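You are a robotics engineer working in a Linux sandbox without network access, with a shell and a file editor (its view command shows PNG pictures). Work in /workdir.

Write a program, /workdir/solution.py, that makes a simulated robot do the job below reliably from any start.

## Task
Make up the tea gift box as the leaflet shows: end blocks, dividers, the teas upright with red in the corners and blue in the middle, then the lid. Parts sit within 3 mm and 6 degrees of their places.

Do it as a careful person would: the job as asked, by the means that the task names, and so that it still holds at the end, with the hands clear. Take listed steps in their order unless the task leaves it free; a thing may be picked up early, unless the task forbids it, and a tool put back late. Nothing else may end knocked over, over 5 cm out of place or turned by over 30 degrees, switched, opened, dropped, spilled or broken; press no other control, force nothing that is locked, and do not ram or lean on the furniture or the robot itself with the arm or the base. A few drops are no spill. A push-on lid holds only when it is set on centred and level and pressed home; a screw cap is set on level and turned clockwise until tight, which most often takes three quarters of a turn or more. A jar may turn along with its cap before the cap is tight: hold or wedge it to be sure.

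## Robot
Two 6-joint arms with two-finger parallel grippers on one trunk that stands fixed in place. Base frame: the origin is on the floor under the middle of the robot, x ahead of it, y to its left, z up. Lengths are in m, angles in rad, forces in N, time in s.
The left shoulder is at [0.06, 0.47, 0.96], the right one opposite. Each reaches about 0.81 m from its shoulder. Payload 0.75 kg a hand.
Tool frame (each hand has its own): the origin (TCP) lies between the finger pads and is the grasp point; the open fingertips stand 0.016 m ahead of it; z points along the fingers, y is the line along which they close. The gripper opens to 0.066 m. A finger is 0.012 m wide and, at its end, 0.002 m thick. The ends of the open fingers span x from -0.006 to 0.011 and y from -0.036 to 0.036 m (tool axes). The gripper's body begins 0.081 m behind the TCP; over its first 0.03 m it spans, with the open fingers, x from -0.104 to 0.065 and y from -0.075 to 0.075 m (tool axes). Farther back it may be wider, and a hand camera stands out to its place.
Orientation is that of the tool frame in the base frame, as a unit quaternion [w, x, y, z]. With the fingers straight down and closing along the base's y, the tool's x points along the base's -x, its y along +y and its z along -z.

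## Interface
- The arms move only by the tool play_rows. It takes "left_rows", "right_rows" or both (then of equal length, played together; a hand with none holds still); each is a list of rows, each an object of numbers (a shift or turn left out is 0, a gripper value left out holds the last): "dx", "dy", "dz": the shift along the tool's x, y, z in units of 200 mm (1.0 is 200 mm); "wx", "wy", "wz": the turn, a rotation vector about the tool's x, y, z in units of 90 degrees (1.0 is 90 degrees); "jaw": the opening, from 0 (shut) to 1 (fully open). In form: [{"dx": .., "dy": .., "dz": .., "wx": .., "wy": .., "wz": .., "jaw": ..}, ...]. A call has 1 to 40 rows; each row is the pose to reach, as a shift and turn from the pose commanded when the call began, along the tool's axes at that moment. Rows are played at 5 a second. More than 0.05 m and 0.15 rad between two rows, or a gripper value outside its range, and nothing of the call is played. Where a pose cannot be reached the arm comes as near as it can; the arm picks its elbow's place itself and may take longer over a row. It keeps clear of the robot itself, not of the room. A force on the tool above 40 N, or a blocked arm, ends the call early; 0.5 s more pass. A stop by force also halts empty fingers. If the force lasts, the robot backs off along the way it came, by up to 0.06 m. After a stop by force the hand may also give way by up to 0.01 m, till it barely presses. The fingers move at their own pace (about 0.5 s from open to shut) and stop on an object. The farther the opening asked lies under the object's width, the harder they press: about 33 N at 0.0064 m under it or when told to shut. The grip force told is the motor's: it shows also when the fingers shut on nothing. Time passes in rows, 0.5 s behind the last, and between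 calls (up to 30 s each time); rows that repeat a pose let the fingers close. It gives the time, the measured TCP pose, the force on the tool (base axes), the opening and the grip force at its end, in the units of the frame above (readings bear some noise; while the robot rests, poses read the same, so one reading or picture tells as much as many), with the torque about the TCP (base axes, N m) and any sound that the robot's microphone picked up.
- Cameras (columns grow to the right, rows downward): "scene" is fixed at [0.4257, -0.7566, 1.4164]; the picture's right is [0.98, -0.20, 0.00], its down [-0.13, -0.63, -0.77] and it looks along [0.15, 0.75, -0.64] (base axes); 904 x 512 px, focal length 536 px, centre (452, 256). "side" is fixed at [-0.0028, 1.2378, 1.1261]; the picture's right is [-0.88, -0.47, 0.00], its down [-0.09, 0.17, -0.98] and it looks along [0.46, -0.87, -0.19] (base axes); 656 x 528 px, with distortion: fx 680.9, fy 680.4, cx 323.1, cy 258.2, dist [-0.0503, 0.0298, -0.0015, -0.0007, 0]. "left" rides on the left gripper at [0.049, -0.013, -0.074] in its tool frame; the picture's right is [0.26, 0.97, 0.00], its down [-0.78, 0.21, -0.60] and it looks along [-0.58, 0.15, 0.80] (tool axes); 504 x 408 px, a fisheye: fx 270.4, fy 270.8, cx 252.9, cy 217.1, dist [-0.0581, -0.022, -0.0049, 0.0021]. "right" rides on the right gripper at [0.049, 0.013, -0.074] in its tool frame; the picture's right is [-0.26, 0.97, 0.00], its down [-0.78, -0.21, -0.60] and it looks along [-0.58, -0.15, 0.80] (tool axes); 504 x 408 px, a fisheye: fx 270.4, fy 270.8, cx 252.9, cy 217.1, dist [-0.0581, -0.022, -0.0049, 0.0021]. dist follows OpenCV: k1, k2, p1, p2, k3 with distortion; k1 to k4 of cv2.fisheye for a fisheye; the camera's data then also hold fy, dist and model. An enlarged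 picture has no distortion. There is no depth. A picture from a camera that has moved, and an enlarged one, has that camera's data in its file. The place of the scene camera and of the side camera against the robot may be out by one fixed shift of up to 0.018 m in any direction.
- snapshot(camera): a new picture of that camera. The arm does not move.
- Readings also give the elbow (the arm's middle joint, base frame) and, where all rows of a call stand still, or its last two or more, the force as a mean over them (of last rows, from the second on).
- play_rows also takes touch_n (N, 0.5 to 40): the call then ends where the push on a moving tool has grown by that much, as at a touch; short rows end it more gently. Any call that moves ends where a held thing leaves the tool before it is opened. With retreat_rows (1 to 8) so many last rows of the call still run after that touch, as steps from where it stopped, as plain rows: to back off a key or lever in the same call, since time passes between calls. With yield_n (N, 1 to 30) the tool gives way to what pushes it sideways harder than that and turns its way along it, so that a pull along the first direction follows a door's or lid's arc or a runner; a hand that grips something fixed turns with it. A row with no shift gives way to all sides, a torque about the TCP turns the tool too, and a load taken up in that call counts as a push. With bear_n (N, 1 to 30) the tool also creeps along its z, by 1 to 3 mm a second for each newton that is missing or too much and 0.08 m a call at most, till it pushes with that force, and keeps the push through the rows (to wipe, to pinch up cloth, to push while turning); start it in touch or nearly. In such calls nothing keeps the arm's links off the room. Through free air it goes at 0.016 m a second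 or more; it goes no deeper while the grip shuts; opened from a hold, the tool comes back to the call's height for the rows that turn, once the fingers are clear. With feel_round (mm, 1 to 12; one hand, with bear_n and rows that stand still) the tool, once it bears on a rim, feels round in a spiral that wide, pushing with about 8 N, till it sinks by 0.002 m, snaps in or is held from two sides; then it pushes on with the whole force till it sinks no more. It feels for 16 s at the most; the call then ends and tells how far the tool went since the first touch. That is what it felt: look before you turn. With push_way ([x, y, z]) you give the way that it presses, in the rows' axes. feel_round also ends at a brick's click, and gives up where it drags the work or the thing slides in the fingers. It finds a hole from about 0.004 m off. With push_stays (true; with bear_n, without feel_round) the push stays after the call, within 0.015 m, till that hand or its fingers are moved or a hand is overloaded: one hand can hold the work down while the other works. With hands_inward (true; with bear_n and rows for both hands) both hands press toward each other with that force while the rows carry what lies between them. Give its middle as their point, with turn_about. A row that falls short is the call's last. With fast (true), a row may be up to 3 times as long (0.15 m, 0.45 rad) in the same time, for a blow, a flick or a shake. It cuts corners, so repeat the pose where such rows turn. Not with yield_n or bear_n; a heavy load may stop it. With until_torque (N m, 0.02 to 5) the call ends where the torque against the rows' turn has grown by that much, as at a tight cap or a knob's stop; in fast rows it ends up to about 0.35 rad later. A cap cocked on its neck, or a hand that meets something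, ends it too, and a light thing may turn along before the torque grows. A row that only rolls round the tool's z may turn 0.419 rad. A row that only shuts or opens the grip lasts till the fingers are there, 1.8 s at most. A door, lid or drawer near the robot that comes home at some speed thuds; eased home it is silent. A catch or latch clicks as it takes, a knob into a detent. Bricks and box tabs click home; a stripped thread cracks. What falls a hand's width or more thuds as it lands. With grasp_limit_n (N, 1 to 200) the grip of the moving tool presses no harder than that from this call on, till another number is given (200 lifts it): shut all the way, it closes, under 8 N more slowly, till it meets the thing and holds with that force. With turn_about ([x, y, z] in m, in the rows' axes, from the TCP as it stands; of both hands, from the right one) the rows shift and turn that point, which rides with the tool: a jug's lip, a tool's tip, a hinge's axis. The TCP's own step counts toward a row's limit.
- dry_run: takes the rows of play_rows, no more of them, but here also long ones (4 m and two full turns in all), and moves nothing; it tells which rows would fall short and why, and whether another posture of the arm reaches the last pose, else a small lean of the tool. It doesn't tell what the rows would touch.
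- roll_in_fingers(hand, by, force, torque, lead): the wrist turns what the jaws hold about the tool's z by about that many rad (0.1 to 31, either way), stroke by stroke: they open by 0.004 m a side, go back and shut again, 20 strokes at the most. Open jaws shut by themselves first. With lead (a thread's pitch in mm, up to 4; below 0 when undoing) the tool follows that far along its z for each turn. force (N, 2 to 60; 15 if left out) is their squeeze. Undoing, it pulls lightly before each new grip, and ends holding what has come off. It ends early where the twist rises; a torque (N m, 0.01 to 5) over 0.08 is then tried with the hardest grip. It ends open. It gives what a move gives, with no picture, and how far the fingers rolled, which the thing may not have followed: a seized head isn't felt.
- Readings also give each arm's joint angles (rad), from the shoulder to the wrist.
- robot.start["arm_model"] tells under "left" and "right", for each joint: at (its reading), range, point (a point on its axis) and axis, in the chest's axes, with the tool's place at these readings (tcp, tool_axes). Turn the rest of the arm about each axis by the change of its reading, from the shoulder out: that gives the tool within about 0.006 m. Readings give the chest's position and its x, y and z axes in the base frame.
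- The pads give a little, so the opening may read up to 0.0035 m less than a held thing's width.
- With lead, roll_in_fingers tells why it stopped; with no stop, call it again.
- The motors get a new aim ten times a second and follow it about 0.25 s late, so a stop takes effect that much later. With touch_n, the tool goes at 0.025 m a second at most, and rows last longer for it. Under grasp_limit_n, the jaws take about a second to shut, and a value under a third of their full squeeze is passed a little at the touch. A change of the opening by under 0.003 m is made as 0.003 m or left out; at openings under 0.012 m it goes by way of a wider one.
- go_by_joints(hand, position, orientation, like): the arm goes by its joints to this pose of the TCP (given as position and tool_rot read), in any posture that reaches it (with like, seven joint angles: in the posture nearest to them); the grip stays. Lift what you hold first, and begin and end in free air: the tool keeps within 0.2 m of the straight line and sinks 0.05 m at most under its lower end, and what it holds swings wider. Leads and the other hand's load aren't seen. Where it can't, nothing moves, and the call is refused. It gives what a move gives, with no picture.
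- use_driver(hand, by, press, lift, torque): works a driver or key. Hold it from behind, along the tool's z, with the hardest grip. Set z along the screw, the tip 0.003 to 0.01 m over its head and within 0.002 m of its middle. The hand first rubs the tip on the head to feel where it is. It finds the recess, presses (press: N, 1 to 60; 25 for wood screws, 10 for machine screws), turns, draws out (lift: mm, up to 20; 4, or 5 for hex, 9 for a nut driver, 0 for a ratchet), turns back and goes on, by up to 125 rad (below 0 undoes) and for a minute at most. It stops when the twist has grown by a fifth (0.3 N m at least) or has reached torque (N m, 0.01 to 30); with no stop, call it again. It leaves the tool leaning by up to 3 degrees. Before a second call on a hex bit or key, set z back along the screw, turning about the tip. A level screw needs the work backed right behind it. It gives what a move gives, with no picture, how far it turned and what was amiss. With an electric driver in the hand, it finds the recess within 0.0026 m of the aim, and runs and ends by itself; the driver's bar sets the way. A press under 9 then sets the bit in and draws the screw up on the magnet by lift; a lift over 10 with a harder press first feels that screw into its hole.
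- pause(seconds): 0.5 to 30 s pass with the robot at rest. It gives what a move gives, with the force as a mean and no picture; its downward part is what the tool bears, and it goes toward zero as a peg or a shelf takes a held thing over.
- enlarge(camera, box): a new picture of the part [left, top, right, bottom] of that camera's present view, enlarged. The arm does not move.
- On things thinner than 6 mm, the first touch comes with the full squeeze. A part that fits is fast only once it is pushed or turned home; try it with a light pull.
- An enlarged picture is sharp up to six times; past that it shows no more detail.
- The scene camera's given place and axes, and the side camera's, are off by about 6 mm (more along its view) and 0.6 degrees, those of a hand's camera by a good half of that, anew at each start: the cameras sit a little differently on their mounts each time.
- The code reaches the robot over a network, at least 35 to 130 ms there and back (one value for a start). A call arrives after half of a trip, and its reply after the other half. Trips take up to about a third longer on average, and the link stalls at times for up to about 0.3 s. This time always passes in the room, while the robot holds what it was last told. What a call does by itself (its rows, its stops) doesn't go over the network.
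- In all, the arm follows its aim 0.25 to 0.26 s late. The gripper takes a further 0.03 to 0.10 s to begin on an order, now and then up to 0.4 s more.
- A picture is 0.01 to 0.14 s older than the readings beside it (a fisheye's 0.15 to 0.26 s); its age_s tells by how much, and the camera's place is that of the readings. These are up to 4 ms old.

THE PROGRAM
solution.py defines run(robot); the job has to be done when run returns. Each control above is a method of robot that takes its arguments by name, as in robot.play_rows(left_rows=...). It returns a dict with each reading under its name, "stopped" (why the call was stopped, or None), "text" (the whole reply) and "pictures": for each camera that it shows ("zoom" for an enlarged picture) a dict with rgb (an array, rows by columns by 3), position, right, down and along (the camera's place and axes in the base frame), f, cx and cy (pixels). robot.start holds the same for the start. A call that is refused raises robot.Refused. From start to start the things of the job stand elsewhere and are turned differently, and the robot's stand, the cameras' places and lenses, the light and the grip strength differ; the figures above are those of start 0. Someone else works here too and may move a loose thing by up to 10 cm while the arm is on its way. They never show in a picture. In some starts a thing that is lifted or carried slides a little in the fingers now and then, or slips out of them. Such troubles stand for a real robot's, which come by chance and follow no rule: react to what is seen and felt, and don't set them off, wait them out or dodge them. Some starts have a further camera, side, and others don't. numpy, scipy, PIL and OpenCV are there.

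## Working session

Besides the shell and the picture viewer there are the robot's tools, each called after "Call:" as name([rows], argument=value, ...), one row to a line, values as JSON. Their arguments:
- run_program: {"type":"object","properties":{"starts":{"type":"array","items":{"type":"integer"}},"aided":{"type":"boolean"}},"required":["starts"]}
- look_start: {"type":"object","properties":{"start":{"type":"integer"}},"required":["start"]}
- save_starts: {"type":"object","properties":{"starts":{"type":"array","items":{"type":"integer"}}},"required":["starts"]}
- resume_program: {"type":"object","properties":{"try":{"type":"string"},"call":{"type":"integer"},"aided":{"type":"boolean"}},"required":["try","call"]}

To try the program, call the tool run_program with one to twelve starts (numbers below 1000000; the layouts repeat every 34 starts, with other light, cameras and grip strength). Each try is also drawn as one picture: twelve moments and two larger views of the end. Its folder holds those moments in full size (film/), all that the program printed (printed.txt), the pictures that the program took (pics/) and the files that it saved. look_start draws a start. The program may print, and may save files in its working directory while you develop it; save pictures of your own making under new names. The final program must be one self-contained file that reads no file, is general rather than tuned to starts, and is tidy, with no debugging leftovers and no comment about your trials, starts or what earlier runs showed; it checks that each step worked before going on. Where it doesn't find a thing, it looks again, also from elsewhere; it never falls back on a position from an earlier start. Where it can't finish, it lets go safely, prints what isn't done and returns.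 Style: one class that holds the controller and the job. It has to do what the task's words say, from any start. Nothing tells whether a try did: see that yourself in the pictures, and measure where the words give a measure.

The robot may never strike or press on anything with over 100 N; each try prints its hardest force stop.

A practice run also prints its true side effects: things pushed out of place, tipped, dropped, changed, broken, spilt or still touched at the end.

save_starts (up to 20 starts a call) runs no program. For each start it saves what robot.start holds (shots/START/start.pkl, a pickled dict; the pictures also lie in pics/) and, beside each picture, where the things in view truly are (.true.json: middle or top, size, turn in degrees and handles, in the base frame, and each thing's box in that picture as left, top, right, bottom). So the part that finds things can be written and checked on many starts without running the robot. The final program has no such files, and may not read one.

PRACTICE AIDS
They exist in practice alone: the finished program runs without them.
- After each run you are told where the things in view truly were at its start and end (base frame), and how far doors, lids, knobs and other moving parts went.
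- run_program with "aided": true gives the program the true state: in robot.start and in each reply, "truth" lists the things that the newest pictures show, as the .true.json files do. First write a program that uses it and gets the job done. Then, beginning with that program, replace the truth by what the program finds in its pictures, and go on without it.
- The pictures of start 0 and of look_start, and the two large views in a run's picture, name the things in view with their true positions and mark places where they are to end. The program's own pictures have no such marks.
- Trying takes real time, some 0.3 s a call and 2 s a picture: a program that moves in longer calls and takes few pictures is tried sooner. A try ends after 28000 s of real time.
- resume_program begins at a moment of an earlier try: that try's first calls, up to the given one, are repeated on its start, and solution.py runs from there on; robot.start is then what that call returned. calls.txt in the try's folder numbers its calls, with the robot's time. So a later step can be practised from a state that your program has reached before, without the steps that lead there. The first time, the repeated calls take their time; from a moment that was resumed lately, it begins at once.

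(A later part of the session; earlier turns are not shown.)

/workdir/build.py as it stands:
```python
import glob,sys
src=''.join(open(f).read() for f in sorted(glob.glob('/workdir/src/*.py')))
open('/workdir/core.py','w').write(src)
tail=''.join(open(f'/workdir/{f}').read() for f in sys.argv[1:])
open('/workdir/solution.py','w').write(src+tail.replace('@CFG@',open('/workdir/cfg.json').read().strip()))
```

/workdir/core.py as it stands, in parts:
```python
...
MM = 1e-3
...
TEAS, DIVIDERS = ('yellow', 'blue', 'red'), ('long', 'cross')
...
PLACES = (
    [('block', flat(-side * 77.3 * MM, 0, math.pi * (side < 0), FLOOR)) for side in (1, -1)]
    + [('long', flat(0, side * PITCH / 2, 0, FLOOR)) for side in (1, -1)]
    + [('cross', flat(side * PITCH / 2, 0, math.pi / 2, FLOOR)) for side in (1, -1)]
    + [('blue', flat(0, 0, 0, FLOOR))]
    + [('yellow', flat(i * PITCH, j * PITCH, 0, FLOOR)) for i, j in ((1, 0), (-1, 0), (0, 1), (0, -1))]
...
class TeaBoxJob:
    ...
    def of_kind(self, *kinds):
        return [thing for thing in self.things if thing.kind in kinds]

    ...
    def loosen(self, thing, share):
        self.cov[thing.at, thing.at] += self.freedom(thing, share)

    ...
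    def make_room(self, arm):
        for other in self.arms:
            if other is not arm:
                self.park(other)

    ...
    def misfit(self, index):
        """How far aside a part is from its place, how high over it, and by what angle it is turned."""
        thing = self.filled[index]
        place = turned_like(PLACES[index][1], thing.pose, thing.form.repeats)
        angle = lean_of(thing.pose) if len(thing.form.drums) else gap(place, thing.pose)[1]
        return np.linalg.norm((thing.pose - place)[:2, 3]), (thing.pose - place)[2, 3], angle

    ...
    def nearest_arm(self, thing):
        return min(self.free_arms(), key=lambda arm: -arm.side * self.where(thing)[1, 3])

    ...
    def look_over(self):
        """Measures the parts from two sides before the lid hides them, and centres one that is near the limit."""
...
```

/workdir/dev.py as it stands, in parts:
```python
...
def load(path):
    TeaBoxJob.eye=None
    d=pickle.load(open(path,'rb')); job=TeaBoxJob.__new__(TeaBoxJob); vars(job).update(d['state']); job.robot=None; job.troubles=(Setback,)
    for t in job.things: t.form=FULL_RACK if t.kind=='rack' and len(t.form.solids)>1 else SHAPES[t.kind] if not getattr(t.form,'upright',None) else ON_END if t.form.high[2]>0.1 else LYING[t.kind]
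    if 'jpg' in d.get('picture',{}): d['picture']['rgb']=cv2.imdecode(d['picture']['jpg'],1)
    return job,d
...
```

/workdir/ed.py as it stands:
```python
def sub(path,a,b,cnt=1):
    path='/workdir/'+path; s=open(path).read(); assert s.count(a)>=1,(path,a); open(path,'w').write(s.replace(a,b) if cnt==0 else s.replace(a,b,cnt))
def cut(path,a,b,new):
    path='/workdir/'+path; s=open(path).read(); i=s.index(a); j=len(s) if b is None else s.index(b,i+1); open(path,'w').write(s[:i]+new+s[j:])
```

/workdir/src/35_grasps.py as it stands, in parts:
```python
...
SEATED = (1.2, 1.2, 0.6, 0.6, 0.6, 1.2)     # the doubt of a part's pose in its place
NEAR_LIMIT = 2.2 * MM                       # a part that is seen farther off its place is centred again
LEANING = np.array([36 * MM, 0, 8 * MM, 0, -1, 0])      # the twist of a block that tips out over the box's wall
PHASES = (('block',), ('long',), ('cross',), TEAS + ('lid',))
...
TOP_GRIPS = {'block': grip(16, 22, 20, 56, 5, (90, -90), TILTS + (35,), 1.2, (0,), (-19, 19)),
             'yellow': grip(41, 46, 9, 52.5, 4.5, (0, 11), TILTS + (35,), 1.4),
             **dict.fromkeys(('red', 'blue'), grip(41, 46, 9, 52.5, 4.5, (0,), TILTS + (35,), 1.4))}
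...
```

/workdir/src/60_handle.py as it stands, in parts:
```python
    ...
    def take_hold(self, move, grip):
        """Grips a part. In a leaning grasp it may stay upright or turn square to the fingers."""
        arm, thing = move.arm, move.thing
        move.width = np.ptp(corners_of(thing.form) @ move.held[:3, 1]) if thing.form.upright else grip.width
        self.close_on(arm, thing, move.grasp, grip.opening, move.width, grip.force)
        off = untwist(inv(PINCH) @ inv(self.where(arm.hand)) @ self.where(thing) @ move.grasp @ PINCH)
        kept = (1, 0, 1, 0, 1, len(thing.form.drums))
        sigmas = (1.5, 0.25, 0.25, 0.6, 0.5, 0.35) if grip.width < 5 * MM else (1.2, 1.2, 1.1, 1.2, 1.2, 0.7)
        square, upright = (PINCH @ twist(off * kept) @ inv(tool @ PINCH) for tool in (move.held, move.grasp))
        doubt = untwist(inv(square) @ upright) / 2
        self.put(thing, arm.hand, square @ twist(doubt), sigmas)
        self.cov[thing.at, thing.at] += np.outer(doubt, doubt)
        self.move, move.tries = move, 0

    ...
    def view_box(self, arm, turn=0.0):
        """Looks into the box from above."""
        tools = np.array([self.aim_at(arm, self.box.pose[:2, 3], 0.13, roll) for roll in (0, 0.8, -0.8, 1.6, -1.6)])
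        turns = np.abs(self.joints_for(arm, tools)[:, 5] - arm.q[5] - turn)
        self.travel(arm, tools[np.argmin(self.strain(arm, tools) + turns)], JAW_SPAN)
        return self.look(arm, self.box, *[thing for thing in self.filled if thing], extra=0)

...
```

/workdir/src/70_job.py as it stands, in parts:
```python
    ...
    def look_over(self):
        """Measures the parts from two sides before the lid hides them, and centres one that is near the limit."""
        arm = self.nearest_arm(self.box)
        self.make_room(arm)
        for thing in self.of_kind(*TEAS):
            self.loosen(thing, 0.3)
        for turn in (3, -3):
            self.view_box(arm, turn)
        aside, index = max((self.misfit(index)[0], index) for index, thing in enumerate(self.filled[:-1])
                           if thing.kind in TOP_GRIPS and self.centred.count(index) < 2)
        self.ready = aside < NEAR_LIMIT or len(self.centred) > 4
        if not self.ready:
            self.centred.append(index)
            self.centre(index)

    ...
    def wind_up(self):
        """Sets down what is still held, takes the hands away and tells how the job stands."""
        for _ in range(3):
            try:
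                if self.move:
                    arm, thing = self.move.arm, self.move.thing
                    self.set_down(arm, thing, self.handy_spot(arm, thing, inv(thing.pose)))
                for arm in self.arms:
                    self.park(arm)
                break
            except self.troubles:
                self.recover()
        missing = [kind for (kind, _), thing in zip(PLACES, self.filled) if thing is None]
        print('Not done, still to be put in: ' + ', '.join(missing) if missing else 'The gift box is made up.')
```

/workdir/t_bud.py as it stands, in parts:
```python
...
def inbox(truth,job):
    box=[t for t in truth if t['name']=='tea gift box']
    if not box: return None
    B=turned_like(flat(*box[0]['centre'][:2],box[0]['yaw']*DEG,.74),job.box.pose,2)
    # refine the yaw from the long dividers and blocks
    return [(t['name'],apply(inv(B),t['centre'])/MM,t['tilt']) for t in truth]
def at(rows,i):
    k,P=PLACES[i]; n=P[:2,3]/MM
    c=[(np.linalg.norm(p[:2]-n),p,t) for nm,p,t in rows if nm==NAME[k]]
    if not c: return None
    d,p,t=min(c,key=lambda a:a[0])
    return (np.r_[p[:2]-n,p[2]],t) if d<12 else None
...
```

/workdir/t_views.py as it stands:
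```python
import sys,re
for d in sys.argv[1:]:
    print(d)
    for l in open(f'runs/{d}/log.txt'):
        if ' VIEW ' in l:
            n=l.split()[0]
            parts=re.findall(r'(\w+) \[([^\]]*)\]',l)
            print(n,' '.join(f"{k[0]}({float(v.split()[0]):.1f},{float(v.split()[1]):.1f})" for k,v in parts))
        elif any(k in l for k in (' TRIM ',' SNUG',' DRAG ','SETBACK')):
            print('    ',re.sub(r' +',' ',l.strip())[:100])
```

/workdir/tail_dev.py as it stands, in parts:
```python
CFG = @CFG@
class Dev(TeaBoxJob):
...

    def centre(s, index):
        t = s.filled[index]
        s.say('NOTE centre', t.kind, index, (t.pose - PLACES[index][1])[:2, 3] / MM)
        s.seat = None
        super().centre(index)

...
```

View /workdir/v/one.png

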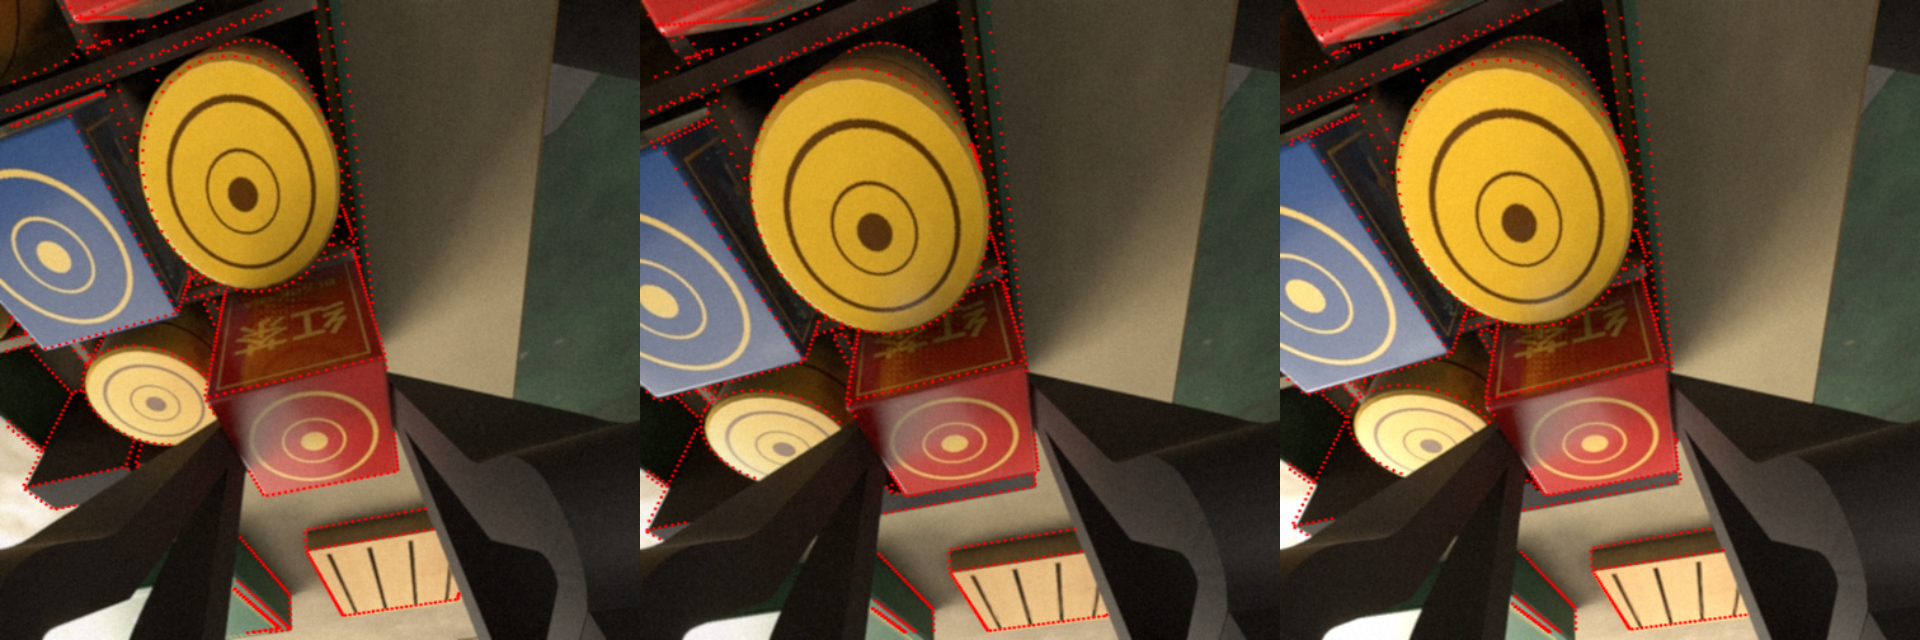

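```bash
cd /workdir && cat > t_cm.py <<'EOF'
from t_bud import *
A=[]
for d in sorted(glob.glob(f'runs/{sys.argv[1]}_start*')):
    L={e['n']:e for e in pickle.load(open(d+'/log.pkl','rb'))['log']}
    steps=sorted(glob.glob(d+'/st/step*.pkl')); o=[]; seen={}
    for f in steps:
        j,_=load(f); c=sum(map(bool,j.filled)); n=int(f[-8:-4])
        if c not in (7,11,15) or j.move or (c in seen and not (c==15 and j.ready and 'r' not in seen)): continue
        rows=inbox(L[n].get('truth') or [],j)
        if not rows: continue
        seen[c]=1
        if c==15 and j.ready: seen['r']=1
        e=np.array([(j.filled[i].pose-PLACES[i][1])[:2,3]/MM-at(rows,i)[0][:2] for i in [0,1]+list(range(6,c)) if at(rows,i) is not None])
        bl=[round(float((j.filled[i].pose-PLACES[i][1])[0,3]/MM),1) for i in (0,1)]
        o.append(f'{c}: {e.mean(0).round(1)} sd {e.std(0).mean():.2f} blocks {bl}')
    print(d[-3:],' | '.join(o))
EOF
python t_cm.py 045; cat src/30_vision.py | sed -n 95,235p
```

```text
159 7: [-0.4 -0.2] sd 0.12 blocks [0.1, -0.2] | 11: [-0.  -0.4] sd 0.42 blocks [0.0, 0.2] | 15: [ 0.6 -0. ] sd 0.48 blocks [0.1, 1.5] | 15: [ 0.6 -0.4] sd 0.49 blocks [0.1, 1.4]
160 7: [ 0.1 -0.1] sd 0.18 blocks [0.7, 0.0] | 11: [ 0.2 -0.3] sd 0.64 blocks [0.7, 0.1] | 15: [-0.4 -0. ] sd 0.45 blocks [0.0, 0.3] | 15: [-0.4  0. ] sd 0.53 blocks [-0.0, 0.2]
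161 7: [-0.3  0.8] sd 0.46 blocks [-0.0, 0.4] | 11: [-0.1  0.7] sd 0.43 blocks [0.0, 0.2] | 15: [-0.6  0.4] sd 0.49 blocks [0.2, 0.1] | 15: [-0.6  0.3] sd 0.43 blocks [0.2, 0.1]
162 7: [-0.4 -1.1] sd 0.32 blocks [-0.2, -0.1] | 11: [0.3 0.1] sd 0.39 blocks [-0.0, 0.0] | 15: [-0.3 -0.1] sd 0.43 blocks [-0.3, 0.5] | 15: [-0.4  0. ] sd 0.46 blocks [-0.1, 0.3]
163 7: [ 0.8 -0.4] sd 0.54 blocks [0.0, 0.4] | 11: [0.6 0.3] sd 0.43 blocks [0.0, 0.4] | 15: [0.6 0. ] sd 0.49 blocks [0.1, 0.2] | 15: [ 0.5 -0.2] sd 0.43 blocks [0.1, 0.1]
164 7: [0.2 1.2] sd 0.32 blocks [0.1, -0.6] | 11: [ 0.1 -0. ] sd 0.38 blocks [0.0, -0.6] | 15: [0.1 0.1] sd 0.45 blocks [0.9, 0.1] | 15: [0.1 0.1] sd 0.45 blocks [1.0, 0.4]
165 7: [-0.8  0.3] sd 0.56 blocks [-0.8, -0.3] | 11: [-0.5  0.4] sd 0.45 blocks [-0.3, 0.0] | 15: [-0.  -0.1] sd 0.50 blocks [-0.1, 0.3] | 15: [-0.3 -0. ] sd 0.50 blocks [0.0, 0.2]
166 7: [-0.   0.4] sd 0.38 blocks [-0.5, 0.3] | 11: [-0.1  0.3] sd 0.34 blocks [-0.3, -0.0] | 15: [0.4 0.4] sd 0.44 blocks [-0.6, -0.7] | 15: [-0.7  0.2] sd 0.56 blocks [-1.3, -1.5]
        depth[hit], owner[hit], colour[hit] = first[wins], index, form.colours[enter.argmin(0)[wins]]
    return depth, owner, colour


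def edge_points(form, eye, step):
    """Points along a shape's edges as seen from eye, their tangents and their edges' numbers."""
    if form.upright:
        points, tangents, numbers = edge_points(form.looks, apply(inv(form.tipped), eye), step)
        return apply(form.tipped, points), tangents @ form.tipped[:3, :3].T, numbers
    edges, distance = [form.edges], math.hypot(eye[0], eye[1])
    for radius, low, high in form.drums:
        if distance > radius:
            for angle in math.atan2(eye[1], eye[0]) + np.array([-1, 1]) * math.acos(radius / distance):
                edges.append([[(radius * math.cos(angle), radius * math.sin(angle), z) for z in (low, high)]])
    edges = np.concatenate(edges)
    spans = edges[:, 1] - edges[:, 0]
    lengths = np.linalg.norm(spans, axis=1)
    counts = np.round(lengths / step).astype(int)
    number = np.repeat(np.arange(len(edges)), counts)
    fraction = (np.arange(len(number)) - np.repeat(np.cumsum(counts) - counts, counts) + 0.5) / counts[number]
    points = [edges[number, 0] + spans[number] * fraction[:, None]]
    tangents, numbers = [spans[number] / lengths[number, None]], [number]
    for radius, low, high in form.drums:
        ring = circle(1.0, max(16, int(2 * math.pi * radius / step)))
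        for j, z in enumerate(np.unique([low, high])):
            points.append(np.c_[ring * radius, np.full(len(ring), z)])
            tangents.append(np.c_[-ring[:, 1], ring[:, 0], np.zeros(len(ring))])
            numbers.append(len(edges) + 4 * j + np.arange(len(ring)) * 4 // len(ring))
    return np.vstack(points), np.vstack(tangents), np.concatenate(numbers)


def visible_edges(view, item, others):
    """The points of an item's edges that the camera should see, and the colours on both sides of them."""
    form, T = item
    eye = inv(T)[:3, 3]
    step = min(5 * max(np.linalg.norm(eye - form.middle), 0.06) / view.f, max(form.radius / 20, 3 * MM))
    points, tangents, edge = edge_points(form, eye, step)
    points = apply(T, points)
    pixels = project(view, points)
    along = project(view, points + tangents @ T[:3, :3].T * 1e-4) - pixels
    length = np.linalg.norm(along, axis=1)
    keep = (points[:, 2] > 0.02) & inside(view, pixels, 5) & (length * points[:, 2] > 0.25e-4 * view.f)
    points, pixels, edge = points[keep], pixels[keep], edge[keep]
    normal = along[keep, ::-1] * (1, -1) / length[keep, None]
    probes = rays(view, np.vstack([pixels + offset * normal for offset in (0, -2.5, 2.5)]))
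    depth, owner, colour = (found.reshape(3, -1) for found in cast([item] + others, probes))
    screened = (owner[1:] > 0) & (depth[1:] < points[:, 2] - 4 * MM)
    keep = (depth[0] > points[:, 2] - 0.4 * MM) & ~screened.any(0) & (colour != HAND).all(0)
    x, y, w = (points[keep, 0] / points[keep, 2], points[keep, 1] / points[keep, 2], 1 / points[keep, 2])
    u, v = normal[keep].T
    rates = view.f * np.column_stack([u * w, v * w, -(u * x + v * y) * w, -u * x * y - v * (1 + y * y),
                                      u * (1 + x * x) + v * x * y, v * x - u * y])
    return Bag(edge=edge[keep], pixel=pixels[keep], normal=normal[keep], colours=colour[1:, keep].T,
               scale=view.f * w, rates=rates @ adjoint(T), outline=(owner[1, keep] == 0) != (owner[2, keep] == 0),
               share=keep.sum() * step / form.radius)


def edge_candidates(view, samples, reach):
    """For each sample the likeliest edges across it: their offsets in pixels and their merits."""
    offsets = np.arange(-reach - 3, reach + 4)
    line = samples.pixel[:, None] + offsets[None, :, None] * samples.normal[:, None]
    aside = (samples.normal[:, ::-1] * (1.5, -1.5))[:, None]
    profile = sum(lookup(view.levels, line + k * aside) for k in (-1, 0, 1)) / 3
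    step = profile[:, 2:] - profile[:, :-2]
    grey = step.mean(2)
    strength = np.sqrt(grey ** 2 + 2 * ((step - grey[..., None]) ** 2).sum(2))
    left, peak, right = strength[:, 1:-3], strength[:, 2:-2], strength[:, 3:-1]
    exact = offsets[3:-3] + 0.5 * (left - right) / np.minimum(left - 2 * peak + right, -1e-6)
    merit = peak ** 2 / (peak ** 2 + 0.35 ** 2) * ((peak > left) & (peak >= right) & (peak > 0.12))
    merit *= inside(view, line[:, 3:-3], 3)
    likeness = np.zeros(line.shape[:2], np.float32)
    for colour in np.unique(samples.colours[samples.colours != NONE]):
        sign = (samples.colours[:, 1] == colour).astype(int) - (samples.colours[:, 0] == colour)
        rows = np.flatnonzero(sign)
        likeness[rows] += sign[rows, None] * lookup(view.maps[colour], line[rows])
    merit *= np.clip(0.5 + 0.7 * (likeness[:, 5:-1] - likeness[:, 1:-5]), 0.1, 1)
    best = np.argsort(-merit, axis=1)[:, :3 + reach // 5]
    merit = np.take_along_axis(merit, best, 1)
    return np.where(merit > 0, np.take_along_axis(exact, best, 1), 0).astype(np.float32), merit


def search_edges(view, samples, rates, rng):
    """The step, in units of its spread, that lays most samples on edges; rates take it to pixels."""
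    reach = int(np.clip(2.7 * np.percentile(np.linalg.norm(rates, axis=1), 97), 4, 48))
    offsets, merit = edge_candidates(view, samples, reach)
    apart = (np.arange(-reach - 1, reach + 2, dtype=np.float32) - offsets[..., None]) ** 2
    rows = np.arange(len(rates)) * (2 * reach + 3) + reach + 1
    trials, blur = np.vstack([np.zeros(6), rng.normal(size=(600, 6))]), max(reach / 7, 1.5)
    while True:
        table = (merit[..., None] * np.exp(apart / (-2 * blur ** 2))).max(1)
        table[:, [0, -1]] = 0
        moved = np.rint(trials @ rates.T).clip(-reach - 1, reach + 1).astype(int)
        score = 120 * table.ravel()[rows + moved].mean(1) - 0.5 * (trials ** 2).sum(1)
        elite = trials[np.argsort(-score)[:40]]
        if blur < 1.1:
            return elite[0]
        local = np.linalg.cholesky(np.linalg.inv(rates.T @ rates / len(rates) * 3 / blur ** 2 + 2 * np.eye(6)))
        a, b, c = elite[rng.integers(40, size=(3, 300))]
        trials = np.vstack([elite, a + (b - c) * rng.uniform(0, 0.7, (300, 1)) + rng.normal(size=(300, 6)) @ local.T])
        blur *= 0.75


def colour_cover(view, item, others, samples):
    """The share of the item's visible surface that has the colour it should have."""
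    low, high = samples.pixel.min(0), samples.pixel.max(0)
    pixels = np.dstack(np.meshgrid(*np.linspace(low, high, 22).T)).reshape(-1, 2)
    _, owner, colour = cast([item] + others, rays(view, pixels))
    agrees = []
    for each in np.unique(colour[owner == 0]):
        if each in (WHITE, WOOD):
            likeness = 1 - np.maximum(view.maps[GREEN], view.maps[BLUE])
        else:
            printed = 1.8 if each in (RED, BLUE) else 1.0
            likeness = np.maximum(printed * view.maps[each], 0.5 * (view.glare if each == YELLOW else view.burnt))
        agrees.append(lookup(likeness, pixels[(owner == 0) & (colour == each)]))
    return float(np.concatenate(agrees).mean()) if agrees else 0.0


def match(view, item, others, spread, rng):
    """Fits an item to the picture, within a spread (the covariance of its twist) of where it is.

    Gives its pose, the information and the pull of the edges on its twist there, and the share of
    its edges and colour that the picture bears out; None if too little of it is in view.
    """
    form, start = item
    values, vectors = np.linalg.eigh(spread)
    root, z = vectors * np.sqrt(np.maximum(values, 1e-14)), np.zeros(6)
    for blur in (None, 2.2, 1.3, 1.0):
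        T = start @ twist(root @ z)
        samples = visible_edges(view, (form, T), others)
        if len(samples.edge) < 14:
            return None
        rates = samples.rates @ root
        if blur is None:
            z = search_edges(view, samples, rates, rng)
            continue
        offsets, merit = edge_candidates(view, samples, int(2 + 2 * blur))
        step = np.zeros(6)
        for _ in range(4):
            near = merit * np.exp(-0.5 * ((offsets - (rates @ step)[:, None]) / blur) ** 2)
            total = near.sum(1)
```

```bash
cd /workdir && cat > /tmp/e.py <<'EOF'
from ed import *
sub('src/60_handle.py', "kept = (1, 0, 1, 0, 1, len(thing.form.drums))", "kept = (1, 0, 1, 0, 1, len(thing.form.drums) > 0)")
sub('tail_dev.py', "    def centre(s, index):", """    def look_over(s):
        if not CFG.get('force'):
            return super().look_over()
        arm = s.nearest_arm(s.box)
        s.make_room(arm)
        s.setbacks = 0
        for thing in s.of_kind(*TEAS):
            s.loosen(thing, 0.3)
        for turn in (3, -3):
            s.view_box(arm, turn)
        s.centre(CFG['force'].pop(0))

    def centre(s, index):""")
EOF
PYTHONPATH=. python /tmp/e.py; for s in 160 161 163 165; do grep -m1 "STEP 15" runs/045_start$s/log.txt; done
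echo '{"resume":"045_start160/st/step0950.pkl","force":[0,1,6,7,8,9,10,11,12,13,14]}' > cfg.json; ls runs/045_start160/st | grep step | tail -3
```

```text
#951 t=967 STEP 15
#1043 t=1086 STEP 15
#1065 t=1038 STEP 15
#922 t=892 STEP 15
step0885.pkl
step0951.pkl
step0959.pkl
```

```bash
cd /workdir && echo '{"resume":"045_start160/st/step0951.pkl","force":[0,1,6,7,8,9,10,11,12,13,14]}' > cfg.json && python build.py tail.py tail_dev.py
```

```text
(no output)
```

Call:
resume_program(try="045_start160", call=951, aided=true)

```text
start 160: the program ran to its end; ended at 1487 s after 451 calls; force stops 0; side effects: none; picture: runs/046_start160/film.png
truly, at the start (base frame, m): tea gift box middle [0.49, 0.12, 0.76], turned -90.0 degrees; grooved end block middle [0.329, 0.047, 0.768], turned 128.0 degrees; grooved end block middle [0.527, -0.032, 0.768], turned 69.0 degrees; long divider middle [0.304, 0.374, 0.768], turned -96.0 degrees; cross divider middle [0.335, 0.371, 0.768], turned -96.0 degrees; long divider middle [0.367, 0.368, 0.768], turned -96.0 degrees; cross divider middle [0.399, 0.364, 0.768], turned -96.0 degrees; little tea carton middle [0.575, -0.145, 0.766], turned -89.0 degrees; tea tube middle [0.608, -0.352, 0.766], turned 8.0 degrees; little tea carton middle [0.62, 0.07, 0.766], turned -149.0 degrees; tea tube middle [0.334, -0.069, 0.766], turned 56.0 degrees; little tea carton middle [0.403, -0.295, 0.766], turned 53.0 degrees; tea tube middle [0.514, -0.387, 0.766], turned -146.0 degrees; little tea carton middle [0.285, -0.149, 0.766], turned 24.0 degrees; tea tube middle [0.579, -0.263, 0.766], turned -60.0 degrees; little tea carton middle [0.421, -0.11, 0.766], turned -55.0 degrees
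truly, at the end (base frame, m): tea gift box middle [0.406, 0.048, 0.76], turned 134.0 degrees; grooved end block middle [0.353, 0.103, 0.772], turned 134.0 degrees; grooved end block middle [0.46, -0.007, 0.772], turned -46.0 degrees; long divider middle [0.423, 0.064, 0.762], turned -46.0 degrees; cross divider middle [0.39, 0.065, 0.762], turned -135.0 degrees; long divider middle [0.39, 0.032, 0.762], turned -46.0 degrees; cross divider middle [0.422, 0.031, 0.762], turned -136.0 degrees; little tea carton middle [0.404, -0.018, 0.77], turned -46.0 degrees; tea tube middle [0.439, 0.081, 0.77], turned 67.0 degrees; little tea carton middle [0.406, 0.115, 0.77], turned 134.0 degrees; tea tube middle [0.372, 0.014, 0.77], turned 63.0 degrees; little tea carton middle [0.406, 0.048, 0.77], turned 44.0 degrees; tea tube middle [0.439, 0.016, 0.77], turned -40.0 degrees; little tea carton middle [0.471, 0.047, 0.77], turned 44.0 degrees; tea tube middle [0.372, 0.082, 0.77], turned 35.0 degrees; little tea carton middle [0.34, 0.05, 0.77], turned 44.0 degrees
The gift box is made up.
```

```bash
cd /workdir && cat > t_op.py <<'EOF'
from t_bud import *
import re
for d in sys.argv[1:]:
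    d='runs/'+d
    L={e['n']:e for e in pickle.load(open(d+'/log.pkl','rb'))['log']}
    lines=open(d+'/log.txt').read().splitlines()
    views=[int(l.split()[0][1:]) for l in lines if ' VIEW ' in l]
    def state(v):
        job,_=load(d+f'/st/look{v:04d}.pkl'); rows=inbox(L[v]['truth'],job)
        return np.array([at(rows,i)[0][:2] if at(rows,i) else (np.nan,np.nan) for i in range(15)])
    for k,l in enumerate(lines):
        if 'NOTE centre' in l:
            n=int(l.split()[0][1:]); i=int(l.split()[5]); v=min(v for v in views if v>n)
            a,b=state(n),state(v); ch=np.linalg.norm(b-a-np.nanmedian(b-a,0),axis=1); ch[i]=0
            part=[x for x in lines[k:] if int(x.split()[0][1:])<v]
            fz=max(abs(L[m][s+'_ft_force'][2]) for m in range(n+1,v) for s in('left','right') if s+'_ft_force' in L[m])
            grip=[' '.join(x.split()[5:]) for x in part if 'top grip' in x]
            print(n,PLACES[i][0],i,grip,'true',a[i].round(1),'->',b[i].round(1),'others moved',[(j,round(ch[j],1)) for j in range(15) if ch[j]>1.5],'max %.1f'%np.nanmax(np.linalg.norm(b,axis=1)),'Fz %.0f'%fz,[x.split()[4] for x in part if 'TRIM' in x],[x.split('SETBACK')[1] for x in part if 'SETBACK' in x])
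EOF
python t_op.py 046_start160 | sed 's/np.float64//g'; python t_views.py 046_start160 | grep -v TRIM | tail -3
```

```text
961 block 0 ['left tilt 0 closing [1. 0.]'] true [0.9 0.1] -> [ 1.6 -0.6] others moved [] max 2.0 Fz 8 ['4'] []
989 block 1 ['right tilt 7 closing [-1. -0.]'] true [-0.9 -0.1] -> [-0.2  0.6] others moved [] max 2.0 Fz 9 ['4'] []
1023 blue 6 ['left tilt 0 closing [1. 0.02]'] true [ 0.7 -0.7] -> [-0.7  0.7] others moved [(8, (2.8))] max 2.2 Fz 7 ['8'] []
1055 yellow 7 ['left tilt 10 closing [-0.56 -0.83]'] true [ 0.4 -1.3] -> [-1.   0.1] others moved [(11, (2.0))] max 2.0 Fz 8 ['24'] []
1107 yellow 8 ['left tilt 10 closing [0.56 0.83]'] true [-1.1  0.6] -> [-0.4 -1.5] others moved [] max 1.9 Fz 8 ['20'] []
1151 yellow 9 ['left tilt 0 closing [0.71 0.71]'] true [ 1.3 -1. ] -> [-0.8 -0.3] others moved [] max 1.9 Fz 9 ['4'] []
1179 yellow 10 ['left tilt 0 closing [-0.71 0.71]'] true [0.8 1.8] -> [ 0.1 -0.4] others moved [] max 1.8 Fz 8 ['12'] []
1215 red 11 ['left tilt 14 closing [-0.02 1. ]'] true [1.7 0.5] -> [-1.1 -0.9] others moved [] max 1.7 Fz 8 ['4'] []
1243 red 12 ['right tilt 21 closing [ 0.01 -1. ]'] true [ 0.5 -0.3] -> [-0.9 -0.3] others moved [(7, (2.2))] max 1.9 Fz 7 ['24'] []
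1293 red 13 ['left tilt 0 closing [-0.02 1. ]'] true [ 0.2 -0.4] -> [-1.9  0.2] others moved [] max 1.9 Fz 9 ['8'] []
1327 red 14 ['left tilt 0 closing [-0. 1.]'] true [ 1.2 -0.5] -> [-1.   1.6] others moved [] max 1.9 Fz 8 ['8'] []
#1355 b(-0.7,0.6) b(0.1,-0.5) l(-0.6,-0.2) l(-0.5,0.3) c(0.2,-0.2) c(0.1,-0.2) b(-0.1,0.5) y(1.9,0.4) y(-0.9,-1.1) y(-0.5,-0.7) y(-0.2,-1.0) r(-0.6,-0.3) r(0.4,0.1) r(-1.2,1.0) r(-1.6,1.0)
#1359 b(-0.6,0.6) b(0.1,-0.5) l(-0.6,-0.2) l(-0.5,0.3) c(0.2,-0.2) c(0.1,-0.2) b(-0.2,0.4) y(2.0,0.4) y(-0.9,-1.1) y(-0.6,-0.7) y(-0.2,-0.9) r(-0.6,-0.3) r(0.3,0.1) r(-1.2,1.0) r(-1.6,1.1)
#1400 b(-0.7,0.5) b(0.1,-0.6) l(-0.6,-0.2) l(-0.5,0.3) c(0.2,-0.2) c(0.1,-0.2) b(-0.2,0.4) y(2.0,0.3) y(-0.9,-0.9) y(-0.6,-0.7) y(-0.2,-0.7) r(-0.5,-0.2) r(0.5,0.0) r(-1.3,1.1) r(-1.5,1.2) l(-1.3,-1.1)
```

```bash
cd /workdir && cat > /tmp/e.py <<'EOF'
from ed import *
sub('src/35_grasps.py', "NEAR_LIMIT = 2.2 * MM                       # a part that is seen farther off its place is centred again\n",
"LIMIT = 3 * MM                              # how far a part may be off its place\n"
"MARGINS = {'block': 0.2 * MM, **dict.fromkeys(TEAS, 0.8 * MM)}      # nearer to the limit, it is centred again\n")
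sub('src/70_job.py', """        aside, index = max((self.misfit(index)[0], index) for index, thing in enumerate(self.filled[:-1])
                           if thing.kind in TOP_GRIPS and self.centred.count(index) < 2)
        self.ready = aside < NEAR_LIMIT or len(self.centred) > 4
""", """        worst, index = max((self.misfit(index)[0] + MARGINS[kind], index) for index, (kind, _) in enumerate(PLACES)
                           if kind in MARGINS and self.centred.count(index) < 2)
        self.ready = worst < LIMIT or len(self.centred) > 4
""")
sub('src/70_job.py', """        missing = [kind for (kind, _), thing in zip(PLACES, self.filled) if thing is None]
        print('Not done, still to be put in: ' + ', '.join(missing) if missing else 'The gift box is made up.')
""", """        amiss = [kind for index, (kind, _) in enumerate(PLACES)
                 if not self.filled[index] or self.misfit(index)[0] > LIMIT]
        print('Not done, not in its place: ' + ', '.join(amiss) if amiss else 'The gift box is made up.')
""")
EOF
PYTHONPATH=. python /tmp/e.py; echo '{}' > cfg.json; python build.py && python t_unused.py; python build.py tail.py tail_dev.py && python -c "import solution"
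```

```text
meth __init__
long []
```

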